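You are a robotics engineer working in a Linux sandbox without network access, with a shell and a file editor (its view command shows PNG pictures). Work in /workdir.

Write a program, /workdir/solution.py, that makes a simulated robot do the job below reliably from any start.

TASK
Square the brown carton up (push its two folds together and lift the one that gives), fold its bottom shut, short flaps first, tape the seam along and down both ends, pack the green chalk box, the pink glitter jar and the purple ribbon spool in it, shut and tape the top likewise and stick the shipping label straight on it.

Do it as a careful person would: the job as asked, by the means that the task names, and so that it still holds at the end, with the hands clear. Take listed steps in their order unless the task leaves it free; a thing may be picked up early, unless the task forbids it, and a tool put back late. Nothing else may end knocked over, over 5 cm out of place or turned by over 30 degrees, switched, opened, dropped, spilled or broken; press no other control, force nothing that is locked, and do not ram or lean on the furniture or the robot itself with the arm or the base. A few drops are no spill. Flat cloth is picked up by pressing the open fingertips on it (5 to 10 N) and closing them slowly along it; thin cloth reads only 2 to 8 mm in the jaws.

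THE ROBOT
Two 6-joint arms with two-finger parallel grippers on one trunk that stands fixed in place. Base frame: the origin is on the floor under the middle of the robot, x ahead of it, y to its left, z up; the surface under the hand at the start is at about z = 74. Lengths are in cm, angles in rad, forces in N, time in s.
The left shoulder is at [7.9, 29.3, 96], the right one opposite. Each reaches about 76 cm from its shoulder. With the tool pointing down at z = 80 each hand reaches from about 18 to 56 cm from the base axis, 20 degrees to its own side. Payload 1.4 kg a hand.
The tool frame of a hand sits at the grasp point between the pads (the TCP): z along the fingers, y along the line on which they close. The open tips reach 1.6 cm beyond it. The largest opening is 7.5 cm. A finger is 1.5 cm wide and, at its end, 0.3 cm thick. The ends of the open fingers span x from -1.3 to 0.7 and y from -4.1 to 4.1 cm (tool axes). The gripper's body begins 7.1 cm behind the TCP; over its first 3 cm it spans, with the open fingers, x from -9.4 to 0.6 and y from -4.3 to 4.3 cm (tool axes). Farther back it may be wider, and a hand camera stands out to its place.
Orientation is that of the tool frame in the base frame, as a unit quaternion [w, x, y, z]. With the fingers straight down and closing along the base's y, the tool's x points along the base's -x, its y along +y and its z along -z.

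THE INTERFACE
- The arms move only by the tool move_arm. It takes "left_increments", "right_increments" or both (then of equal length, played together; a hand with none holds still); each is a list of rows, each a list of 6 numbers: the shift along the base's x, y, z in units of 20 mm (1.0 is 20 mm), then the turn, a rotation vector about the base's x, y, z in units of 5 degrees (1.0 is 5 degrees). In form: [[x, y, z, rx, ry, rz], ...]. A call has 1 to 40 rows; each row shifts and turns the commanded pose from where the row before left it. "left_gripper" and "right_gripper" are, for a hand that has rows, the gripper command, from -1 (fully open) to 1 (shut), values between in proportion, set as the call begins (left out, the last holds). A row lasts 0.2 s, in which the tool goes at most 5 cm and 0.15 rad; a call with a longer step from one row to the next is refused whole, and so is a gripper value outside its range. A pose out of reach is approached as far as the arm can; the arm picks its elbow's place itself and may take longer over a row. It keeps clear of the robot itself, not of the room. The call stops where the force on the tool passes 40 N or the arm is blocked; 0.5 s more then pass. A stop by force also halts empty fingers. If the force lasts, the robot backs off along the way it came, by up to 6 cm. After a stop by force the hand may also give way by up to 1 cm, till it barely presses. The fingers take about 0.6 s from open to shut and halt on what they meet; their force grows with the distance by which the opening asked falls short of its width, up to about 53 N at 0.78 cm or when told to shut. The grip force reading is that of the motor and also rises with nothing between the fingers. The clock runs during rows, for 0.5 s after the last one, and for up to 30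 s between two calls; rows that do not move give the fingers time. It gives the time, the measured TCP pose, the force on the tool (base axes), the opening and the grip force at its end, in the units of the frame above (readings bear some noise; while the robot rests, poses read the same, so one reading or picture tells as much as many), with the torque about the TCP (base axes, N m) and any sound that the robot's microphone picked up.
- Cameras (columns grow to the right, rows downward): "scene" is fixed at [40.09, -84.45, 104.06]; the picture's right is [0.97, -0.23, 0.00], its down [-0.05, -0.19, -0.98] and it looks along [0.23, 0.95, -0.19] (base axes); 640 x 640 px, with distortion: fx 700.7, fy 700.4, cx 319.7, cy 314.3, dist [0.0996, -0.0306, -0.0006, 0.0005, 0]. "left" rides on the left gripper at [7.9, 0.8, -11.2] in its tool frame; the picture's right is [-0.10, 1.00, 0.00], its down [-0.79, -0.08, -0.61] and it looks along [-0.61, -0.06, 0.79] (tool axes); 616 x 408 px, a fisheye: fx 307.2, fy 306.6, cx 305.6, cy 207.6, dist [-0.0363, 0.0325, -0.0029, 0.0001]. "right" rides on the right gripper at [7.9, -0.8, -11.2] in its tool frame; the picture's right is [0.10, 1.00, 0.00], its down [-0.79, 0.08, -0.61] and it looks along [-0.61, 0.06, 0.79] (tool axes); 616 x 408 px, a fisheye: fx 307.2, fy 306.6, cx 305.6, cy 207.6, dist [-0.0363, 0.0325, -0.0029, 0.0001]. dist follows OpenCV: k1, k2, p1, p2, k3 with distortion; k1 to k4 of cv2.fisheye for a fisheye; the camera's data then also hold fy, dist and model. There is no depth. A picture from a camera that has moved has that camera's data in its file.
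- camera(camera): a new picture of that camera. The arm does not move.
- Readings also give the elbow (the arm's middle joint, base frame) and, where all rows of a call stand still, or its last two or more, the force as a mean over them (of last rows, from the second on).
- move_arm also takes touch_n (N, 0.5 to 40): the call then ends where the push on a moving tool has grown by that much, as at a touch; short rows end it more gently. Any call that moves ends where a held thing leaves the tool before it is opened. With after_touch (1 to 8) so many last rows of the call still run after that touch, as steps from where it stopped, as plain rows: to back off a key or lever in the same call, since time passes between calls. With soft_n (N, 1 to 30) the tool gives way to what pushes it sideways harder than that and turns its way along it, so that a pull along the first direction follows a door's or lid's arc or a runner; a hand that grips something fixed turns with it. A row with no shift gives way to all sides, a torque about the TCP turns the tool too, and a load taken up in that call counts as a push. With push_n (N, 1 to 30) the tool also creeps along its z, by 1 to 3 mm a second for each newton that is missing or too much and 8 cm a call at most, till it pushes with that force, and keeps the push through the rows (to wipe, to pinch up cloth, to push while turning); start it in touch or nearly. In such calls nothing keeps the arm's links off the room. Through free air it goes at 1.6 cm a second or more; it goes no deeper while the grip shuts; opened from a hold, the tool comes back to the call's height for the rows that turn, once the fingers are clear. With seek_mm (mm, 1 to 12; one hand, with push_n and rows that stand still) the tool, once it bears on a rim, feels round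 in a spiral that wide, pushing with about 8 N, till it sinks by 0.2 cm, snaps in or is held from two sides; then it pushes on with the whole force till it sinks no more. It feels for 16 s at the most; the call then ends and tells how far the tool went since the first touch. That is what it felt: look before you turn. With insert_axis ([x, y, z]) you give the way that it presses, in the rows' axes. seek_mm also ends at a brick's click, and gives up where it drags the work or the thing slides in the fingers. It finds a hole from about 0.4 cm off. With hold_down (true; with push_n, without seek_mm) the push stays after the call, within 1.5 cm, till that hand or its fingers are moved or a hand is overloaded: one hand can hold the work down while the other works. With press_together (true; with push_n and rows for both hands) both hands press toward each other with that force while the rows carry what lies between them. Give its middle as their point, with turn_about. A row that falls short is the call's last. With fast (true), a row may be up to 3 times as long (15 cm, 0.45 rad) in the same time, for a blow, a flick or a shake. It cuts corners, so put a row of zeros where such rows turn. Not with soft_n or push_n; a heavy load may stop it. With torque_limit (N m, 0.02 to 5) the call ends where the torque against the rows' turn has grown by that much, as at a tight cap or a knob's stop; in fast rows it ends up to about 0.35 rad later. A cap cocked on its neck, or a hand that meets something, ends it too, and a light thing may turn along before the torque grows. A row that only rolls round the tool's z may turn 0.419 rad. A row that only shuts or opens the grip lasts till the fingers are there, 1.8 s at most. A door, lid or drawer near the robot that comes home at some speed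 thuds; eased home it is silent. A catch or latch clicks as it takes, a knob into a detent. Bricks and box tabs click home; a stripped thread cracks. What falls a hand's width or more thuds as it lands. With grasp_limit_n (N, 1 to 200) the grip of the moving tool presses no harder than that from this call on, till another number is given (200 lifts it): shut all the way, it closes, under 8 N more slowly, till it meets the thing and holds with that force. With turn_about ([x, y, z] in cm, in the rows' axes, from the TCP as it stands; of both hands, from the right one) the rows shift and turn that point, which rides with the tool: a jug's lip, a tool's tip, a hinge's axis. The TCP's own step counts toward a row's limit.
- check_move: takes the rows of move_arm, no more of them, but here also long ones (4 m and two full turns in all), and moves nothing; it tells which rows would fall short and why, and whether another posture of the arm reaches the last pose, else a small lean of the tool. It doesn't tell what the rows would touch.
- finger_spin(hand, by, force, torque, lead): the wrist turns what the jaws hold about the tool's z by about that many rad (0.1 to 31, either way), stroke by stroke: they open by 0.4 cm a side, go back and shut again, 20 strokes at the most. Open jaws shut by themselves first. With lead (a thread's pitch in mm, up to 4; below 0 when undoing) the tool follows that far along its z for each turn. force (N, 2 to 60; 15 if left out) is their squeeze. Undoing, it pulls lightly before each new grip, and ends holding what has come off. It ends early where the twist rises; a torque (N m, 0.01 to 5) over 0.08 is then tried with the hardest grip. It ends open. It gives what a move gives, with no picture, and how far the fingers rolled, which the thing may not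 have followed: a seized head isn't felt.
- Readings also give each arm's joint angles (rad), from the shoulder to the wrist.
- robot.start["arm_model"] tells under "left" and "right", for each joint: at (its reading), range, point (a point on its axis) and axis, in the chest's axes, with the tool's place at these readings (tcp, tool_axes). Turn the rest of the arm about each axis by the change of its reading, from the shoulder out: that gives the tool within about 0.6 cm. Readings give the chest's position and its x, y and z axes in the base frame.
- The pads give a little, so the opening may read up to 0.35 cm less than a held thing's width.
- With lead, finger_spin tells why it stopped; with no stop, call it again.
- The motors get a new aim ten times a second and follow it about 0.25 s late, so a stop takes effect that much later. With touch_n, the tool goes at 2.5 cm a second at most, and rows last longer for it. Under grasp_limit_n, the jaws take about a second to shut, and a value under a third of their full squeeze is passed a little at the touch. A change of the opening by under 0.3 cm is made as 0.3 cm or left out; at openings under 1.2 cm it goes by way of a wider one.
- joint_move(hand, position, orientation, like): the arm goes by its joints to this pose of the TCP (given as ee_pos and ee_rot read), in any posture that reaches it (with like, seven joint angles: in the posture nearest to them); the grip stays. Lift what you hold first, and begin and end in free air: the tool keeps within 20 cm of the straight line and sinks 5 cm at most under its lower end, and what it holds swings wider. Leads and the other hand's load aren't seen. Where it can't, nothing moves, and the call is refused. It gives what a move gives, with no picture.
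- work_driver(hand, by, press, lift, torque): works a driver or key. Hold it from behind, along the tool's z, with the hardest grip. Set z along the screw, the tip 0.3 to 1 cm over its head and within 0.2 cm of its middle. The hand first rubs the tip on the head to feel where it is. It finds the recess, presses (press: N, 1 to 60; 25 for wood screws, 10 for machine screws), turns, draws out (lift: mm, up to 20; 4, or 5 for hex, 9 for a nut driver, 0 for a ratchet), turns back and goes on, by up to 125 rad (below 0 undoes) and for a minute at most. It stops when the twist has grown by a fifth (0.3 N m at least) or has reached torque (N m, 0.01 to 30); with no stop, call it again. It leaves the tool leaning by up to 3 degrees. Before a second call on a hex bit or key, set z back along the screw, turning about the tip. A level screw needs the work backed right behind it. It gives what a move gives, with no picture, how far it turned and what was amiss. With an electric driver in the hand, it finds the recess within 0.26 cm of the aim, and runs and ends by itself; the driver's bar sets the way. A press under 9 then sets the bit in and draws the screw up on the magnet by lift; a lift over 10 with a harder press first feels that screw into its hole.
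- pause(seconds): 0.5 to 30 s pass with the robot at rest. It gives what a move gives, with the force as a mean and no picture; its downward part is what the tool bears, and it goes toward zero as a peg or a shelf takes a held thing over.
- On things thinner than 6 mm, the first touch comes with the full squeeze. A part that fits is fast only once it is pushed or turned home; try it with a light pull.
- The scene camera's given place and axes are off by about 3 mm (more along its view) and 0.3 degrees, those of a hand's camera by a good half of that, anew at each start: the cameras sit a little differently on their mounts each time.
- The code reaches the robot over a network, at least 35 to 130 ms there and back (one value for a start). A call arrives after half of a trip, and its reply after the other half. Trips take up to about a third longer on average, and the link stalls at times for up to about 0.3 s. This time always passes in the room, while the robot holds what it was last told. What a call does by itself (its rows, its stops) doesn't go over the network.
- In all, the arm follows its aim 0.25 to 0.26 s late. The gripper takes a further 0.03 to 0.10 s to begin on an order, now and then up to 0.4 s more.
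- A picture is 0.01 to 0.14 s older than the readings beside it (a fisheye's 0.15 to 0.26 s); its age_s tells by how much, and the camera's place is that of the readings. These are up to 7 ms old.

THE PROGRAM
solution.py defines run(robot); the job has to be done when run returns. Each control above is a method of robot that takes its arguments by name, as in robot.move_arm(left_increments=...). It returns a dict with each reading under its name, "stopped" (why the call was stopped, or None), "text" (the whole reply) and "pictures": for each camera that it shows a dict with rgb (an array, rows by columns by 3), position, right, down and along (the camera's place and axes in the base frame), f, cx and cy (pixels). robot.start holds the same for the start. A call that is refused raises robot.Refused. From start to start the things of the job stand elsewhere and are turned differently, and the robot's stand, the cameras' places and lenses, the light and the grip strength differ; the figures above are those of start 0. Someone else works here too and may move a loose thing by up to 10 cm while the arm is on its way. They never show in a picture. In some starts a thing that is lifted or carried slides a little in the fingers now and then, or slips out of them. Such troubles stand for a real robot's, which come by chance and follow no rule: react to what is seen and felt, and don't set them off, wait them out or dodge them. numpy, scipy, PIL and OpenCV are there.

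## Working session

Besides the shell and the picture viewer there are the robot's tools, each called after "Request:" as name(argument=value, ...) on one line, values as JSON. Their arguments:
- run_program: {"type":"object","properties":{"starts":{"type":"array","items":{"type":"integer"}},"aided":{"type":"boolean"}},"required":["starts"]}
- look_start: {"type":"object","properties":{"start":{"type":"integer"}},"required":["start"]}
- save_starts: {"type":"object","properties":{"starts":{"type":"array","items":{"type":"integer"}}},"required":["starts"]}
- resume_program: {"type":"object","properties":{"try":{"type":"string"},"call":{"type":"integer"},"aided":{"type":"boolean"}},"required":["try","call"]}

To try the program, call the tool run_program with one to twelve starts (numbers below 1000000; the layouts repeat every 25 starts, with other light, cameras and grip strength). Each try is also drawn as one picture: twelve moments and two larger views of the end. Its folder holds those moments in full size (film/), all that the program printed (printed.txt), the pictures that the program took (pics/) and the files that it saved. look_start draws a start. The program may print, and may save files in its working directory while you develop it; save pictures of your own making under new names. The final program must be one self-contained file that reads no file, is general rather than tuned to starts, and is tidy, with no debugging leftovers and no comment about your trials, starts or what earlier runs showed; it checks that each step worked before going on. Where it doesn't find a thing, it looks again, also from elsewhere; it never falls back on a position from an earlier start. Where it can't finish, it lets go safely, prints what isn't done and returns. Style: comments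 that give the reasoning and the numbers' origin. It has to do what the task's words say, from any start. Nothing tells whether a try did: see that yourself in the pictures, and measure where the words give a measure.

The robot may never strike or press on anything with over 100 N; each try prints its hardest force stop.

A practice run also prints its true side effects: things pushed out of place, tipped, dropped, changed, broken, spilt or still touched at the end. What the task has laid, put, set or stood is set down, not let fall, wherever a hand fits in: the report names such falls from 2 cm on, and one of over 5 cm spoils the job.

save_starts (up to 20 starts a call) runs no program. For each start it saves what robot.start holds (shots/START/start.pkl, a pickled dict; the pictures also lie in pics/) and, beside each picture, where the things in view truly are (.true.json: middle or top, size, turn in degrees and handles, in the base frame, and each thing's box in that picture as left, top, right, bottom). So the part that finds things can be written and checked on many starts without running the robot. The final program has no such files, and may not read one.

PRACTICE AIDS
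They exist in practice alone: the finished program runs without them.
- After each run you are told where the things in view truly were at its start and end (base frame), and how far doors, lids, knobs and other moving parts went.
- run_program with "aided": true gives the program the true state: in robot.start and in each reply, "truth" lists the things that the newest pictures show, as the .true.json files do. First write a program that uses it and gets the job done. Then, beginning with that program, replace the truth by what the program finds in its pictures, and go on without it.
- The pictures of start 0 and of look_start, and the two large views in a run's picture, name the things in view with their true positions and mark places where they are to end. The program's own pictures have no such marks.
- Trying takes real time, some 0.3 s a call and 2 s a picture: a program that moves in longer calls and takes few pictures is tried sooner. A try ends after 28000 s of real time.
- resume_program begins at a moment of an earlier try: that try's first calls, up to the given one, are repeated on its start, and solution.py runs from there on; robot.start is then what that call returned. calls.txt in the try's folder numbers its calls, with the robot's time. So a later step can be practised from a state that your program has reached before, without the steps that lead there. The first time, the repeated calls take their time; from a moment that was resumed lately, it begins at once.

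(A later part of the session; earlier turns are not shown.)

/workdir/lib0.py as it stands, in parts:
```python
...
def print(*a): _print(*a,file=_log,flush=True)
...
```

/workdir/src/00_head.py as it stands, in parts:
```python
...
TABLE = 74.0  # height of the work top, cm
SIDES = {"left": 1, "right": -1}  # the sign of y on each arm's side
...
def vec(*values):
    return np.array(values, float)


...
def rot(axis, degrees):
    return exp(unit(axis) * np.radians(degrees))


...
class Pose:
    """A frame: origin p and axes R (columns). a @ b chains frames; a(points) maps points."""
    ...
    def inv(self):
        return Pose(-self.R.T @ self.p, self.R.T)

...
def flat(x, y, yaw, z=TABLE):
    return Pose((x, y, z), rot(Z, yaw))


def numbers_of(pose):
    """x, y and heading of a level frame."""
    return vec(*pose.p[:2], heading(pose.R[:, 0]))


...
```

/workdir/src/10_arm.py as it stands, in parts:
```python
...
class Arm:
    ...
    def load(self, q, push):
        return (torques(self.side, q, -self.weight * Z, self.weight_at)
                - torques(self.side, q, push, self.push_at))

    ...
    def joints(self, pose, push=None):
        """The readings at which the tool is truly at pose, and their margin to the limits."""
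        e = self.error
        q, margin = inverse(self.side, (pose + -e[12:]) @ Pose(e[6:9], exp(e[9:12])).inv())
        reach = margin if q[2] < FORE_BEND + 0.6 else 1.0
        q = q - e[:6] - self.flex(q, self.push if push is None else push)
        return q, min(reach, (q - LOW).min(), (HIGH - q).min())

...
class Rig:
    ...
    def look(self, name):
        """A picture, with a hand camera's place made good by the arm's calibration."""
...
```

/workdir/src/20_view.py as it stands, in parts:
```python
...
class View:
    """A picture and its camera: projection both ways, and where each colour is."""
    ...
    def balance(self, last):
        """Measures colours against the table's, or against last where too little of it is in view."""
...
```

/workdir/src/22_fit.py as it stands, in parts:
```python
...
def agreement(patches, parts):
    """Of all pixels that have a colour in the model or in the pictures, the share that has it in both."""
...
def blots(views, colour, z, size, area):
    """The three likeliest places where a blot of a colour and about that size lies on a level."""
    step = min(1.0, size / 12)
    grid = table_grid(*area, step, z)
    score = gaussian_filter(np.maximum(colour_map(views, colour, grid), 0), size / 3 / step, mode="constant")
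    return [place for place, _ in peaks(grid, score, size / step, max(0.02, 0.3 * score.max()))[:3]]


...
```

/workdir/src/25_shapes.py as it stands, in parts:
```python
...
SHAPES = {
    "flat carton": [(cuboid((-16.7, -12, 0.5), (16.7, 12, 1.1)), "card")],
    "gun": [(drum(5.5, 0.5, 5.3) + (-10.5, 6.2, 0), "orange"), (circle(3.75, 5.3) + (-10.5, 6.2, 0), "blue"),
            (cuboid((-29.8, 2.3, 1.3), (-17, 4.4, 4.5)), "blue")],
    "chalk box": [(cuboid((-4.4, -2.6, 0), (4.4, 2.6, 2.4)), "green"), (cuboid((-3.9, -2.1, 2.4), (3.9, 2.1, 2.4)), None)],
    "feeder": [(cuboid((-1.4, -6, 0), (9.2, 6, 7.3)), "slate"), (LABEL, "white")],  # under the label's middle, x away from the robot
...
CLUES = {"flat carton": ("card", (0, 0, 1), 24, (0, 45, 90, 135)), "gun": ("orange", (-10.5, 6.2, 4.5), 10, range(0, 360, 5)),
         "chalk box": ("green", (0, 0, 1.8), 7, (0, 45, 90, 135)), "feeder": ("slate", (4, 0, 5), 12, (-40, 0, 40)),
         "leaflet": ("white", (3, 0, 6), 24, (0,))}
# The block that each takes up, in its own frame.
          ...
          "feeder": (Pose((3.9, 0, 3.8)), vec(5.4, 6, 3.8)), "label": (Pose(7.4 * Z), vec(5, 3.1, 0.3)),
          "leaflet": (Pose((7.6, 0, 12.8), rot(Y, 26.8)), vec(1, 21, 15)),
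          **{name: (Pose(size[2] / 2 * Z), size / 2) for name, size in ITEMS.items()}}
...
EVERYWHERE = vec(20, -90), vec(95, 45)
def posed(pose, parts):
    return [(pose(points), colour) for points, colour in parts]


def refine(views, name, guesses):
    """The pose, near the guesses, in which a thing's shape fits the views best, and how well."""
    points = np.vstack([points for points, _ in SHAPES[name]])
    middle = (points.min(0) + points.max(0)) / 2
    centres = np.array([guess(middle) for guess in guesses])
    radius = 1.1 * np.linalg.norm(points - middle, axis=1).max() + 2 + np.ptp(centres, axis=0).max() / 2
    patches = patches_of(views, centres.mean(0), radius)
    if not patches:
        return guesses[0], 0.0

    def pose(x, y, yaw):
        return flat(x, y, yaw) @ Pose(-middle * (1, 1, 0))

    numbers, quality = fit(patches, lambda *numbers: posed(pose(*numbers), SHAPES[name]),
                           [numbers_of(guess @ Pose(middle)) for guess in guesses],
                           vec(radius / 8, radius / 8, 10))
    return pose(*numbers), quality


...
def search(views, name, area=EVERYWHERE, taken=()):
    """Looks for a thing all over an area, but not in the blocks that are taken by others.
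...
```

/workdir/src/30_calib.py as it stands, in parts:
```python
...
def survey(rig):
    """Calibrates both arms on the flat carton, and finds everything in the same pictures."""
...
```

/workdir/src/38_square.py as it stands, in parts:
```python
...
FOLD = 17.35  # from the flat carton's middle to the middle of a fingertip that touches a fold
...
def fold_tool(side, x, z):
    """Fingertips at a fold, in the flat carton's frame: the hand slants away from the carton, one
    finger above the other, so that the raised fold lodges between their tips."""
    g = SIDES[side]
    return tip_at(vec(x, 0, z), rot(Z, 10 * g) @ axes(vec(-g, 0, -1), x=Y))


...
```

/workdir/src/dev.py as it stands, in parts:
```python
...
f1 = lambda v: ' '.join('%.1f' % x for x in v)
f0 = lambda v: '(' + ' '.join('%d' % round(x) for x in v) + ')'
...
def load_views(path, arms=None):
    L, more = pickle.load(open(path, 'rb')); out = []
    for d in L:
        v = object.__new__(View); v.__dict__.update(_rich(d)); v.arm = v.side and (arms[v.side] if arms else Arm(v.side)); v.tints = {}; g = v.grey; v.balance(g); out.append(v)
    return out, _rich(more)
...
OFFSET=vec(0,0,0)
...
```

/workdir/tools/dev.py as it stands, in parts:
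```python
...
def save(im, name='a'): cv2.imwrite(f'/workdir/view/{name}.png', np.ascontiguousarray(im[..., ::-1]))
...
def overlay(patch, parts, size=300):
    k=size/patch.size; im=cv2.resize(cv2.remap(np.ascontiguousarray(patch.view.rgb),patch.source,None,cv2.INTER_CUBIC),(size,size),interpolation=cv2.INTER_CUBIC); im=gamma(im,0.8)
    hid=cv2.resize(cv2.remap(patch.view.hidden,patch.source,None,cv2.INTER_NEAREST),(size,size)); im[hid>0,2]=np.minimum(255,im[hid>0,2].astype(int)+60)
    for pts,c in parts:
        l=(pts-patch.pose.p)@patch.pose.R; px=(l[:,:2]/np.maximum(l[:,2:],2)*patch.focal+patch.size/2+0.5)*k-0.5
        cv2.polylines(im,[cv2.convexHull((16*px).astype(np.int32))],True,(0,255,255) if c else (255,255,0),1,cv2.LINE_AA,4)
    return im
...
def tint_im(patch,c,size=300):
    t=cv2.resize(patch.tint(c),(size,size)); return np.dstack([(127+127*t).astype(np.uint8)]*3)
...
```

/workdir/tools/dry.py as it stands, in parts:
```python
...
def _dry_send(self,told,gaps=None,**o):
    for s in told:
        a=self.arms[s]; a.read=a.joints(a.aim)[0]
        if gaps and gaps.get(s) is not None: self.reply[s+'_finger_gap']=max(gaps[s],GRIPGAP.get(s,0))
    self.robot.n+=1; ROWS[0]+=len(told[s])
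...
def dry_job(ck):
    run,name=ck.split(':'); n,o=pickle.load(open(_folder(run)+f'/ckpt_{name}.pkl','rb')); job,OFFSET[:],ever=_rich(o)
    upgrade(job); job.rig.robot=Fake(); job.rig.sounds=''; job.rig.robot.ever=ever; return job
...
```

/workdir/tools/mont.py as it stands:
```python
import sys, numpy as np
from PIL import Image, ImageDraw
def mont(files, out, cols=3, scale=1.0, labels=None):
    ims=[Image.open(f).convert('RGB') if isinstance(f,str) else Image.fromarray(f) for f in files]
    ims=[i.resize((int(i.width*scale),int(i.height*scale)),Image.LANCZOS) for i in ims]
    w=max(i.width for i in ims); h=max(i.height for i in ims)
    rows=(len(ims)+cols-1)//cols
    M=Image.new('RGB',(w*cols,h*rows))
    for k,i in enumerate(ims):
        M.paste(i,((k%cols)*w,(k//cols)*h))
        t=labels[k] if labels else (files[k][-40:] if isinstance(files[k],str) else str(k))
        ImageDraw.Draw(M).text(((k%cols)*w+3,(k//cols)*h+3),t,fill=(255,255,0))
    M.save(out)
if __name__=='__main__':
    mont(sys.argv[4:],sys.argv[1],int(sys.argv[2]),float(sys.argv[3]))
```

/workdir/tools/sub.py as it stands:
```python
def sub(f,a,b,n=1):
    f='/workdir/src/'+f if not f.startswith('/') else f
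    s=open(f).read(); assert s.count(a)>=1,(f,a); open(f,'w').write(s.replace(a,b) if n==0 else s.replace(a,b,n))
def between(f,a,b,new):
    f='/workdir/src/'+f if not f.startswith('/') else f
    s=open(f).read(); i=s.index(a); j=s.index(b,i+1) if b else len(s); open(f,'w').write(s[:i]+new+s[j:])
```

```bash
cd /workdir && sed -n 1,60p tools/dev.py | cut -c1-200; cat > /tmp/a.py <<'EOF'
exec(open('/workdir/tools/dry.py').read())
job=dry_job('104_start110:1'); rig=job.rig
V,M=load_views('/workdir/runs/104_start110/survey.pkl',rig.arms)
print(M['truth'].get('leaflet'))
pose,q=search(V,'leaflet'); print(numbers_of(pose),q)
print(blots(V,'white',TABLE+6,24,EVERYWHERE))
for g in ((68,-18,-15),(71.6,-30.7,14.2),(70,-25,0)):
    p,q=refine(V,'leaflet',[flat(*g)]); print(g,numbers_of(p),q)
EOF
python3 /tmp/a.py
```

```text
import os,sys,glob,pickle,json
sys.path.insert(0,'/workdir/tools')
_c=os.getcwd(); os.chdir('/tmp')
for _f in sorted(glob.glob('/workdir/src/[0-9]*.py'))+['/workdir/src/dev.py']: exec(compile(open(_f).read(),_f,'exec'))
os.chdir(_c); _log=sys.stdout
import camlib as cl
from mont import mont
def ortho(v, frame, xr, yr, z=0, s=30, step=2):
    xs = np.arange(xr[0], xr[1], 1 / s); ys = np.arange(yr[1], yr[0], -1 / s); gx, gy = np.meshgrid(xs, ys)
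    px = v.project(frame(np.column_stack([gx.ravel(), gy.ravel(), np.full(gx.size, z)]))).astype(np.float32).reshape(*gx.shape, 2)
    im = cv2.remap(np.ascontiguousarray(v.rgb), px[..., 0], px[..., 1], cv2.INTER_CUBIC)
    if step:
        for x in range(int(np.ceil(xr[0] / step)) * step, int(xr[1]) + 1, step):
            c = int((x - xr[0]) * s); cv2.putText(im, str(x), (c + 2, 12), 0, 0.4, (255, 255, 0))
            for y in range(int(np.ceil(yr[0] / step)) * step, int(yr[1]) + 1, step):
                r = int((yr[1] - y) * s); cv2.circle(im, (c, r), 1, (0, 255, 0), -1); cv2.putText(im, str(y), (2, r), 0, 0.4, (255, 255, 0))
    return im
def save(im, name='a'): cv2.imwrite(f'/workdir/view/{name}.png', np.ascontiguousarray(im[..., ::-1]))
def gamma(im, g=0.6): return (255 * (im / 255.0) ** g).astype(np.uint8)
def overlay(patch, parts, size=300):
    k=size/patch.size; im=cv2.resize(cv2.remap(np.ascontiguousarray(patch.view.rgb),patch.source,None,cv2.INTER_CUBIC),(size,size),interpolation=cv2.INTER_CUBIC); im=gamma(im,0.8)
    hid=cv2.resize(cv2.remap(patch.view.hidden,patch.source,None,cv2.INTER_NEAREST),(size,size)); im[hid>0,2]=np.minimum(255,im[hid>0,2].astype(int)+60)
    for pts,c in parts:
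        l=(pts-patch.pose.p)@patch.pose.R; px=(l[:,:2]/np.maximum(l[:,2:],2)*patch.focal+patch.size/2+0.5)*k-0.5
        cv2.polylines(im,[cv2.convexHull((16*px).astype(np.int32))],True,(0,255,255) if c else (255,255,0),1,cv2.LINE_AA,4)
    return im
def grid(ims,cols):
    ims=list(ims)+[ims[0]*0]*(-len(ims)%cols); return np.vstack([np.hstack(ims[i:i+cols]) for i in range(0,len(ims),cols)])
def tint_im(patch,c,size=300):
    t=cv2.resize(patch.tint(c),(size,size)); return np.dstack([(127+127*t).astype(np.uint8)]*3)
class StartRobot:
    def __init__(s,k): s.start=pickle.load(open(f'/workdir/shots/{k}/start.pkl','rb'))
    def camera(s,camera): return s.start
{'name': 'leaflet', 'centre': [74.3, -20.0, 87.3], 'size': [42.0, 19.3, 26.5], 'yaw': -105.0, 'tilt': 0, 'foot_top_z': [74.0, 100.5]}
[ 71.6 -30.7  14.2] 0.5837277319861739
[array([ 70., -19.,  80.])]
(68, -18, -15) [ 64.6 -17.8 -15.4] 0.6424839997811936
(71.6, -30.7, 14.2) [ 64.5 -17.9 -14.6] 0.6703706887025281
(70, -25, 0) [ 64.5 -17.7 -15.4] 0.6509759697045638
```

```bash
cd /workdir && cat > /tmp/a.py <<'EOF'
exec(open('/workdir/tools/dry.py').read())
import time
_po=patches_of
done=set()
for run in sorted(glob.glob('/workdir/runs/104_start*')+glob.glob('/workdir/runs/098_start*')+glob.glob('/workdir/runs/095_start*')+glob.glob('/workdir/runs/093_start*'),reverse=True):
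    k=int(run.split('start')[1])%25
    if k in done or not os.path.exists(run+'/survey.pkl'): continue
    done.add(k)
    job=dry_job(os.path.basename(run)+':1'); rig=job.rig
    V,M=load_views(run+'/survey.pkl',rig.arms); t=M['truth'].get('leaflet')
    if not t: continue
    T=flat(*t['centre'][:2],t['yaw']+90)@Pose((-9.65,0,0))+OFFSET*(1,1,0)
    out=f'{os.path.basename(run)} {f0(numbers_of(T))} old {f1(numbers_of(T.inv()@rig.things["leaflet"]))}'
    for count in (8,):
        patches_of=lambda v,c,r: _po(v,c,r,count)
        CLUES['leaflet']=("white",(3,0,6),24,(-15,0,15))
        t0=time.time(); pose,q=search(V,'leaflet'); out+=f' | {count} {f1(numbers_of(T.inv()@pose))} q{q:.2f}'
        pose,q=refine(V,'leaflet',[pose]); out+=f' again {f1(numbers_of(T.inv()@pose))} q{q:.2f} {time.time()-t0:.1f}s'
    print(out)
EOF
python3 /tmp/a.py
```

```text
104_start132 (77 -8 -1) old 1.5 -0.1 -0.5 | 8 0.6 0.0 0.3 q0.64 again 0.6 0.0 0.0 q0.64 0.5s
104_start116 (76 -22 -8) old 0.9 0.6 0.8 | 8 1.0 0.5 0.7 q0.64 again 1.2 0.5 1.2 q0.64 0.6s
104_start110 (63 -18 -15) old 11.3 -10.5 29.2 | 8 1.5 0.3 -1.0 q0.64 again 1.9 0.2 -0.8 q0.57 0.6s
098_start101 (78 -20 -5) old 0.8 0.1 -0.6 | 8 1.1 0.3 -1.2 q0.67 again 0.8 0.1 -0.9 q0.68 0.6s
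095_start123 (72 -20 6) old 1.1 0.1 0.6 | 8 1.0 0.1 1.3 q0.63 again 0.9 -0.0 1.3 q0.63 0.6s
095_start115 (71 -14 1) old 1.2 -0.6 0.5 | 8 0.6 -0.2 -0.2 q0.63 again 0.6 -0.2 -0.5 q0.62 0.7s
093_start122 (68 -33 0) old 1.1 -0.3 1.4 | 8 1.0 0.3 0.8 q0.63 again 1.0 -0.1 1.5 q0.62 0.9s
093_start117 (74 -16 0) old 1.1 0.6 1.2 | 8 0.9 0.1 2.2 q0.61 again 0.7 0.4 2.0 q0.61 0.6s
093_start112 (75 -19 -1) old 1.0 0.3 -0.3 | 8 1.0 0.3 0.5 q0.64 again 1.0 0.2 0.3 q0.64 0.6s
```

```bash
cd /workdir && cat > /tmp/e.py <<'EOF'
exec(open('/workdir/tools/sub.py').read())
sub('25_shapes.py','''"leaflet": ("white", (3, 0, 6), 24, (0,))}''','''"leaflet": ("white", (3, 0, 6), 24, (-15, 0, 15))}''')
sub('25_shapes.py','''    patches = patches_of(views, centres.mean(0), radius)
''','''    patches = patches_of(views, centres.mean(0), radius, 8 if name == "leaflet" else 4)  # no one view shows all of that
''')
sub('25_shapes.py','''"leaflet": (Pose((7.6, 0, 12.8), rot(Y, 26.8)), vec(1, 21, 15)),''','''"leaflet": (Pose((13.8, 0, 9.6), rot(Y, 26.8)), vec(8, 21, 15)),''')
EOF
python3 /tmp/e.py; cat > /tmp/a.py <<'EOF'
exec(open('/workdir/tools/dry.py').read())
R={}
for run in sorted(glob.glob('/workdir/runs/104_start*')+glob.glob('/workdir/runs/098_start*')+glob.glob('/workdir/runs/095_start*')+glob.glob('/workdir/runs/093_start*'),reverse=True):
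    k=int(run.split('start')[1])%25
    if not os.path.exists(run+'/survey.pkl'): continue
    job=dry_job(os.path.basename(run)+':1'); rig=job.rig
    V,M=load_views(run+'/survey.pkl',rig.arms)
    pose,q=search(V,'leaflet'); R.setdefault(k,[]).append(f'{f0(numbers_of(pose))}q{q:.2f} d{f0(numbers_of(pose.inv()@rig.things["leaflet"]))}')
for k in sorted(R): print(k,*R[k])
EOF
python3 /tmp/a.py
```

```text
0 (76 -16 3)q0.62 d(1 0 0) (76 -16 3)q0.63 d(0 0 0)
1 (79 -20 -6)q0.67 d(0 0 1) (79 -20 -6)q0.67 d(0 0 0)
2 (86 -23 2)q0.67 d(0 0 1)
3 (75 -17 -6)q0.63 d(0 0 1)
4 (71 -16 2)q0.63 d(-1 0 1) (71 -16 2)q0.62 d(0 1 -1)
5 (80 -32 5)q0.67 d(1 -1 0) (80 -32 6)q0.68 d(0 0 0)
6 (71 -12 1)q0.65 d(0 0 1) (71 -12 -1)q0.67 d(0 0 0) (71 -12 0)q0.67 d(0 0 0)
7 (78 -8 -1)q0.64 d(1 0 -1) (79 -7 -2)q0.64 d(0 0 1)
8 (76 -23 -1)q0.64 d(0 0 -1) (76 -23 -1)q0.65 d(0 0 0)
9 (76 -22 13)q0.67 d(0 0 1)
10 (65 -18 -16)q0.64 d(10 -11 30)
11 (81 -37 4)q0.63 d(0 0 0) (80 -37 2)q0.64 d(0 0 -1)
12 (76 -19 0)q0.64 d(0 0 -1)
13 (75 -18 9)q0.59 d(0 0 0)
14 (69 -18 -10)q0.66 d(0 0 0) (69 -18 -10)q0.65 d(0 0 0)
15 (72 -14 1)q0.63 d(1 0 1) (72 -14 0)q0.63 d(0 0 1)
16 (77 -22 -7)q0.64 d(0 0 0)
17 (75 -16 2)q0.61 d(0 1 -1)
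18 (75 -22 6)q0.64 d(0 0 1) (75 -22 7)q0.64 d(0 0 1)
19 (68 -18 5)q0.60 d(0 0 1)
20 (77 -15 3)q0.57 d(0 0 1) (77 -15 2)q0.57 d(1 0 1)
21 (76 -29 6)q0.66 d(0 0 0) (76 -29 6)q0.66 d(0 0 0) (76 -29 6)q0.66 d(0 0 0) (75 -28 6)q0.65 d(0 0 0)
22 (69 -33 1)q0.63 d(0 -1 1)
23 (73 -20 7)q0.63 d(0 0 -1) (73 -20 7)q0.63 d(0 0 0)
24 (67 -27 -9)q0.68 d(0 0 0) (67 -27 -10)q0.65 d(0 0 0)
```

```bash
cd /workdir && cat src/38_square.py; grep -v "catch up\|hover\|err \|ERR" runs/104_start116/log.txt | sed -n '/===== 2/,$p' | cut -c1-170 | head -24
```

```text
# ---------------------------------------------------------------- squaring

def measure_flat(rig):
    """The flat carton's place, to a millimetre or two, from its outline in both hands' pictures."""
    carton = rig.things["flat carton"]
    views = [view for side in SIDES for view in islice(outlooks(rig, side, carton.p, (32, 40, 48), through=["flat carton"]), 1)]
    if not recognise(rig, views + [rig.look("scene")], "flat carton"):
        find(rig, "flat carton", "right")
    carton = rig.things["flat carton"]
    matches = [(view, match) for view in views if (match := match_flat(view, carton))]
    if matches:
        def misses(numbers):
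            return np.concatenate([((view.project(flat(*numbers)(points)) - pixels) * normals).sum(1) for view, (points, pixels, normals) in matches])

        put(rig, "flat carton", flat(*least_squares(misses, numbers_of(carton)).x))
    showflat(rig, len(matches))  # DEV
    return rig.things["flat carton"]


def confirm_flat(rig):
    carton = rig.things["flat carton"]
    if not alike(refine([rig.look("scene")], "flat carton", [carton])[0], carton, 2.5, 8):
        raise Trouble("the flat carton has been moved")


def sliding_way(now, goal):
    """The flat carton is first shifted, then turned on the spot."""
    shifted = Pose(goal.p, now.R)
    return [a.toward(b, t) for a, b in ((now, shifted), (shifted, goal)) for t in (0.25, 0.5, 0.75, 1)]


def drag_flat(rig, goal):
    """Presses fingertips on the flat carton, where they grip better than the table does, and slides
    it toward goal. One hand shifts it; it takes two, far apart, to turn it, by 40 degrees at a time."""
    now = rig.things["flat carton"]
    if np.linalg.norm(goal.p - now.p) > 4:
        goal, spots = Pose(goal.p, now.R), [{"right": vec(x, y, 0.6)} for x, y in ((0, 0), (7, 0), (-7, 0), (0, 6), (0, -6))]
    else:
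        goal = Pose(goal.p, rot(Z, np.clip(heading(now.R.T @ goal.R[:, 0]), -40, 40)) @ now.R)
        spots = [{side: vec(g * x, g * y, 0.6) for side, g in SIDES.items()}
                 for x, y in product((-14, -8, 8, 14), (-9, 0, 9)) if (now.R @ (x, y, 0))[1] > 7]
    way = [now.toward(goal, t) for t in np.linspace(0, 1, 5)]

    def grips_at(side, spot):
        """The eight easiest ways to touch a spot: their ease, the grip, and the arm's balls along the way."""
        borne = on_table(rig, np.array([pose(spot) for pose in way])) / 2  # beyond the table's edge the carton would tip
        grips = [(min(1.2, borne, ease(rig, side, [pose @ grip for pose in way[::2]], 0, ("flat carton", "table"))) - lean / 100, grip)
                 for lean in (0, 15, 30, 45) for grip in (tip_at(spot, aslant(bearing, lean)) for bearing in range(0, 360, 30))]
        return [(score, grip, [arm_balls(side, inverse(side, pose @ grip)[0], hand_balls(0)) for pose in way[::2]])
                for score, grip in sorted(grips, key=lambda option: -option[0])[:8]]

    def merit(hands):
        scores, grips, balls = zip(*hands)
        lever = np.linalg.norm(grips[0](TIP)[:2])
        if len(hands) == 1:
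            return scores[0] - 0.02 * lever
        return min(*scores, min(map(to_balls, *balls)) - 1.5) + 0.06 * lever

    for side in SIDES:
        park(rig, side)
    hands = max((hands for option in spots for hands in product(*(grips_at(*spot) for spot in option.items()))), key=merit)
    grips = {side: grip for side, (_, grip, _) in zip(spots[0], hands)}

    def move(poses, up=0.0, speed=1.0, **options):
        paths = {side: rig.line(side, *[pose @ grip + up * Z for pose in poses], speed=speed, spin=0.06) for side, grip in grips.items()}
        count = max(map(len, paths.values()))
        rig.play({side: [path[k * len(path) // count] for k in range(count)] for side, path in paths.items()}, **options)

    for side, grip in grips.items():
        travel(rig, side, eased(rig, side, now @ grip + 4 * Z), gap=0)
    confirm_flat(rig)
    move([now], speed=0.7)
    move([now] * 3, pushes=dict.fromkeys(grips, -4.5 * Z))
    put(rig, "flat carton", goal)
    move(way[1:], rest=2)
    # The soft arms end about 1 cm short, which is made up for.
    goal += -np.mean([rig.lag(side) for side in grips], 0).clip(-1.5, 1.5) * (1, 1, 0)
    move([goal], rest=2)
    move([goal] * 2, pushes=dict.fromkeys(grips, NO_PUSH))
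    move([goal], 4)


FOLD = 17.35  # from the flat carton's middle to the middle of a fingertip that touches a fold
SQUARED = 8.3  # from there to the squared carton's: 6.8 by its sizes, and the left hand gives way by the rest


def fold_tool(side, x, z):
    """Fingertips at a fold, in the flat carton's frame: the hand slants away from the carton, one
    finger above the other, so that the raised fold lodges between their tips."""
    g = SIDES[side]
    return tip_at(vec(x, 0, z), rot(Z, 10 * g) @ axes(vec(-g, 0, -1), x=Y))


def rising_fold(angle, x=-FOLD, z=0.0):
    """The right hand where the raised fold is when the short walls (14 cm) stand at that angle."""
    return fold_tool("right", x + 14 * (1 - cosd(angle)), z + 14 * sind(angle))


def square_up(rig):
    """The left hand backs the low fold; the right pushes the other toward it and lifts it. Returns
    the carton as it should then lie."""
    flat_carton = rig.things["flat carton"]
    u = flat_carton.R[:, 0]

    def both(x, z, **options):
        rig.play({side: rig.line(side, flat_carton @ fold_tool(side, x[side], z[side]), speed=0.4) for side in SIDES}, **options)

    def tips():
        return {side: flat_carton.inv()(rig.where(side)(TIP)) for side in SIDES}

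    def arc(first, last, force, sink, backed=True):
        angles = np.linspace(first, last, int(abs(last - first) / 4) + 2)[1:]
        path = [flat_carton @ rising_fold(a, x["right"] + (a > 90), floor["right"] - sink) for a in angles]
        rig.play({"right": path, "left": [rig.aim("left")]}, pushes={"right": force, "left": backed * (-(force @ u) * u - 2 * Z)})
        st(rig, f"arc {last}"); angles_(rig)  # DEV

    x = {side: g * (FOLD + 0.9) for side, g in SIDES.items()}
    for side, gap in (("left", 0), ("right", 0.7)):
        travel(rig, side, flat_carton @ fold_tool(side, x[side], 3.5), gap=gap)
    both(x, dict.fromkeys(SIDES, 2.0))
    rig.settle(*SIDES)
    confirm_flat(rig)
    # The table gives the tips' true height. The right one then slides the carton against the left,
    # just clear of the table: pressed on it, it would jam, and any higher ride up onto the card.
    z = dict.fromkeys(SIDES, -0.8)
    both(x, z, pushes={"left": -2 * Z})
    floor = {side: tip[2] for side, tip in tips().items()}
    st(rig, "table"); note(tips())  # DEV
    z["right"] = floor["right"] + 0.1
    both(x, z, rest=1)
    x["right"] = tips()["left"][0] - 2 * FOLD + 0.4
    both(x, z, rest=1)
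    st(rig, "touch"); note(tips())  # DEV
    if any(tip[2] > floor[side] + 0.4 for side, tip in tips().items()):
        raise Trouble("a fingertip rides on the carton")
    z["right"] = floor["right"] - 0.5
    both(x, z, rest=1)
    touching = tips()
    # The folds give from about 12 N on, and need 10 N till the walls stand at 40 degrees.
    rig.play({side: [rig.aim(side)] * 5 for side in SIDES}, pushes={"left": -16 * u - 3 * Z, "right": 15 * u - Z}, rest=2)
    st(rig, "push"); note(tips())  # DEV
    x = {side: tip[0] for side, tip in touching.items()}
    for first, last, force in ((0, 10, 16), (10, 22, 15), (22, 40, 10), (40, 60, 4), (60, 90, 2)):
        arc(first, last, force * unit(u * (20 + 14 * cosd(last)) - Z * 14 * sind(last)), 0.5 + min(1, last / 60))
        if np.linalg.norm(rig.lag("right")) > 4.5:
            raise Trouble("the carton did not open")
    # Creases spring back by two fifths, so the walls are bent on to 135 degrees and held there.
    # For that the right fingers straddle the fold and press down, and the left hand makes way.
    rig.go("right", flat_carton @ rising_fold(90, x["right"] + 1, floor["right"] + 0.3), gap=3.5, speed=0.5, rest=1)
    arc(90, 91, u - 8 * Z, 0.9)
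    arc(91, 102, u - 10 * Z, 0.9)
    rig.go("left", rig.aim("left") + (4 * u + Z), push=NO_PUSH)
    rig.go("left", rig.aim("left") + (4 * u + 9 * Z))
    arc(102, 124, -7 * Z, 0.9, backed=False)
    rig.robot.pause(seconds=30)
    arc(124, 85, NO_PUSH, 0.9, backed=False)
    rig.shift("right", 4 * Z - 4 * u)
    del rig.room["flat carton"]
    return Carton(flat_carton @ Pose(SQUARED * X))
===== 2 square the carton
  sees flat carton [ 54.6 -20.6 155.3] 0.94 3
  sees flat carton [ 45.1 -16.  -24. ] 0.91 3
  sees flat carton [ 45.3 -16.1 119.5] 0.94 3
  sees flat carton [ 45.3 -16.4  83. ] 0.93 3
TROUBLE the flat carton has been moved ['square_up:confirm_flat(rig)', 'confirm_flat:raise Trouble("the flat carton has been ']
  sees flat carton [ 45.4 -16.4  83.4] 0.92 3
TROUBLE the flat carton has been moved ['square_up:confirm_flat(rig)', 'confirm_flat:raise Trouble("the flat carton has been ']
  sees flat carton [ 45.4 -16.5  83.4] 0.91 3
TROUBLE the flat carton has been moved ['square_up:confirm_flat(rig)', 'confirm_flat:raise Trouble("the flat carton has been ']
  sees flat carton [ 45.3 -16.4  83.2] 0.92 3
TROUBLE the flat carton has been moved ['square_up:confirm_flat(rig)', 'confirm_flat:raise Trouble("the flat carton has been ']
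CKPT 12 197 392.3
===== 12 END
```

```bash
cd /workdir && ls runs/104_start116/pics/*scene.png | sed 's/.*\///' | tr '\n' ' '; sed -n 81,90p src/dev.py; sed -n 1,22p src/dev.py | cut -c1-220
```

```text
000_scene.png 004_scene.png 048_scene.png 095_scene.png 100_scene.png 112_scene.png 118_scene.png 130_scene.png 136_scene.png 148_scene.png 153_scene.png 167_scene.png 174_scene.png 188_scene.png 195_scene.png 209_scene.png 216_scene.png def dump_views(path, views, **more):
    pickle.dump(([{**{k: _plain(x) for k, x in v.__dict__.items() if k not in ('arm','tints','light','chroma')}, 'side': v.arm and v.arm.side} for v in views], _plain(more)), open(path, 'wb'))
def load_views(path, arms=None):
    L, more = pickle.load(open(path, 'rb')); out = []
    for d in L:
        v = object.__new__(View); v.__dict__.update(_rich(d)); v.arm = v.side and (arms[v.side] if arms else Arm(v.side)); v.tints = {}; g = v.grey; v.balance(g); out.append(v)
    return out, _rich(more)
PIV={'front bottom flap':(0,-7.15,-5.1),'back bottom flap':(0,7.15,-5.1),'front top flap':(0,-7.15,5.1),'back top flap':(0,7.15,5.1),
     'right bottom flap':(-10.17,0,-4.7),'left bottom flap':(10.17,0,-4.7),'right top flap':(-10.17,0,4.7),'left top flap':(10.17,0,4.7)}
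OFFSET=vec(0,0,0)


# ======================= development hooks (not in the final program)
import pickle, base64, time, traceback, resource
_T = [time.process_time()]
np.set_printoptions(precision=1, suppress=True, linewidth=200)
_log = open('log.txt', 'w')
def note(*a): print(*[round(float(x), 2) if isinstance(x, (float, np.floating)) else x for x in a], file=_log, flush=True)
f1 = lambda v: ' '.join('%.1f' % x for x in v)
f0 = lambda v: '(' + ' '.join('%d' % round(x) for x in v) + ')'
class Counted:
    def __init__(s, robot, n=0): s.r = robot; s.n = n; s.start = robot.start; s.Refused = robot.Refused; s.truth = {}; s.ever = {}; s.see(robot.start)
    def see(s, r):
        if r.get('truth'):
            s.truth = {t['name'].replace('brown carton ', ''): t for t in r['truth']}; s.ever.update(s.truth)
    def __getattr__(s, k):
        f = getattr(s.r, k)
        def g(**kw):
            dt = time.process_time() - _T[0]
            if dt > 12: note('  CPU', s.n, dt, 'MB', resource.getrusage(0).ru_maxrss // 1000)
            r = f(**kw); s.n += 1; s.see(r); _T[0] = time.process_time(); return r
        return g
```

```bash
cd /workdir && rm -f view/a.png; cat > /tmp/a.py <<'EOF'
exec(open('/workdir/tools/dry.py').read())
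from PIL import Image
job=dry_job('104_start116:12'); rig=job.rig
def scene_view(run,n,rig):
    d=json.load(open(f'/workdir/runs/{run}/pics/{n}_scene.json')); d['rgb']=np.array(Image.open(f'/workdir/runs/{run}/pics/{n}_scene.png').convert('RGB'))
    d.setdefault('f',d.get('fx'))
    v=View(d); v.pose=v.pose@rig.scene_error; v.balance(rig.greys.get('scene')); return v
print(json.load(open('/workdir/runs/104_start116/pics/153_scene.json')))
v=scene_view('104_start116','153',rig); c=rig.things['flat carton']
p,q=refine([v],'flat carton',[c]); print(numbers_of(c),numbers_of(p),q)
P=patches_of([v],c.p,24)[0]
save(np.hstack([cv2.resize(v.rgb,(500,500)),overlay(P,posed(c,SHAPES['flat carton'])+[(x,None) for x,_ in posed(p,SHAPES['flat carton'])],500),tint_im(P,'card',500)]))
EOF
python3 /tmp/a.py
```

```text
{'position': [11.61, 122.21, 110.65], 'right': [-0.9588, -0.2842, 0.0], 'down': [-0.0517, 0.1746, -0.9833], 'along': [0.2794, -0.9427, -0.1821], 'f': 855.1, 'cx': 319.7, 'cy': 314.3, 'fy': 854.8, 'dist': [0.0996, -0.0306, -0.0006, 0.0005, 0], 'model': 'radial', 'age_s': 0.041}
[ 45.3 -16.4  83.8] [ 45.3 -15.9  81.8] 0.8184498218892028
```

View /workdir/view/a.png

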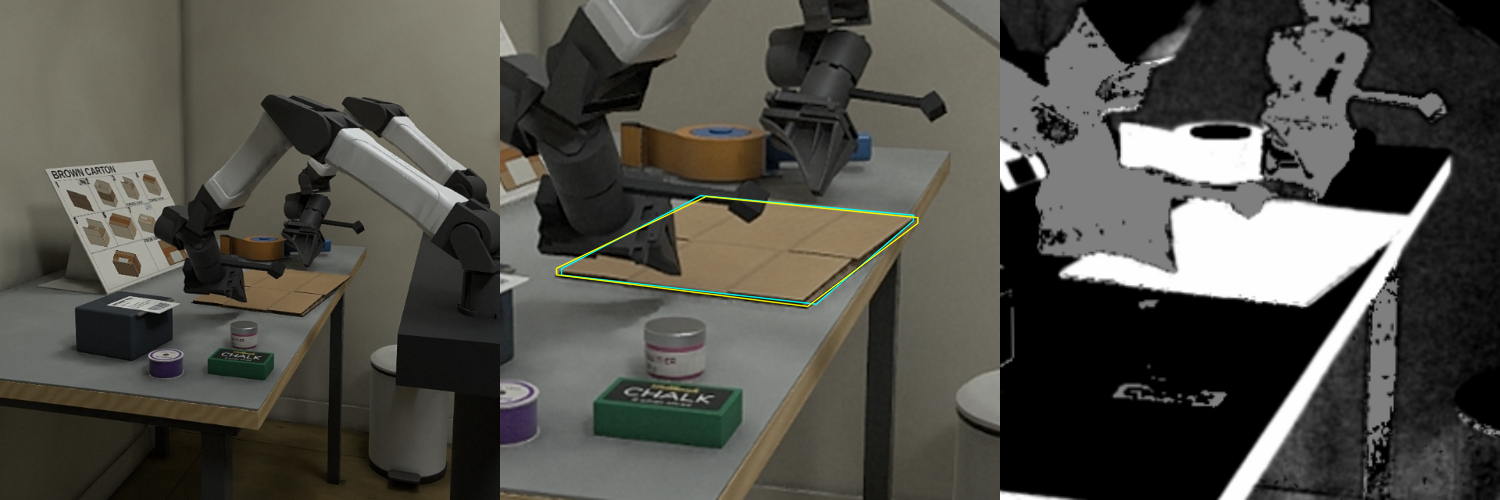

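```bash
cd /workdir && rm -f view/a.png; cat > /tmp/a.py <<'EOF'
exec(open('/workdir/tools/dry.py').read())
from PIL import Image
job=dry_job('104_start116:12'); rig=job.rig; c=rig.things['flat carton']
def pic(run,n):
    d=json.load(open(f'/workdir/runs/{run}/pics/{n}_scene.json')); d['rgb']=np.array(Image.open(f'/workdir/runs/{run}/pics/{n}_scene.png').convert('RGB')); return {'pictures':{'scene':d}}
for s,g in SIDES.items():
    a=rig.arms[s]; a.aim=c@fold_tool(s,g*(FOLD+0.9),2); a.read=a.joints(a.aim)[0]; rig.reply[s+'_finger_gap']=0.3
ims=[]
for n in ('153','174','195'):
    rig.robot.camera=lambda camera: pic('104_start116',n)
    v=rig.look('scene')
    p,q=refine([v],'flat carton',[c]); P=patches_of([v],c.p,24.6); A=lambda c: agreement(P,posed(c,SHAPES['flat carton']))
    print(numbers_of(c),numbers_of(p),q,A(c))
    ims.append(overlay(P[0],posed(c,SHAPES['flat carton'])+[(x,None) for x,_ in posed(p,SHAPES['flat carton'])],450))
for d in ((4,0),(-4,0),(0,4),(0,-4),(0,7),(0,-7)):
    g=c+vec(*d,0); p,q=refine([v],'flat carton',[g]); P=patches_of([v],g.p,24.6); print(d,numbers_of(p),'%.2f %.2f'%(q,agreement(P,posed(g,SHAPES['flat carton']))))
save(np.hstack(ims))
EOF
python3 /tmp/a.py
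```

```text
[ 45.3 -16.4  83.8] [ 42.8 -15.4  89.6] 0.8261476426799007 0.8075767690253671
[ 45.3 -16.4  83.8] [ 42.8 -15.4  89.7] 0.8255813953488372 0.8078398665554629
[ 45.3 -16.4  83.8] [ 42.8 -15.5  89.9] 0.8265654060756354 0.8081734778982486
(4, 0) [ 49.3 -16.4  83.8] 0.00 0.69
(-4, 0) [ 45.2 -16.   81.2] 0.85 0.76
(0, 4) [ 42.9 -15.7  89.8] 0.83 0.66
(0, -4) [ 45.2 -15.8  81.2] 0.84 0.64
(0, 7) [ 42.8 -15.5  89.7] 0.83 0.54
(0, -7) [ 45.2 -16.   81.2] 0.85 0.54
```

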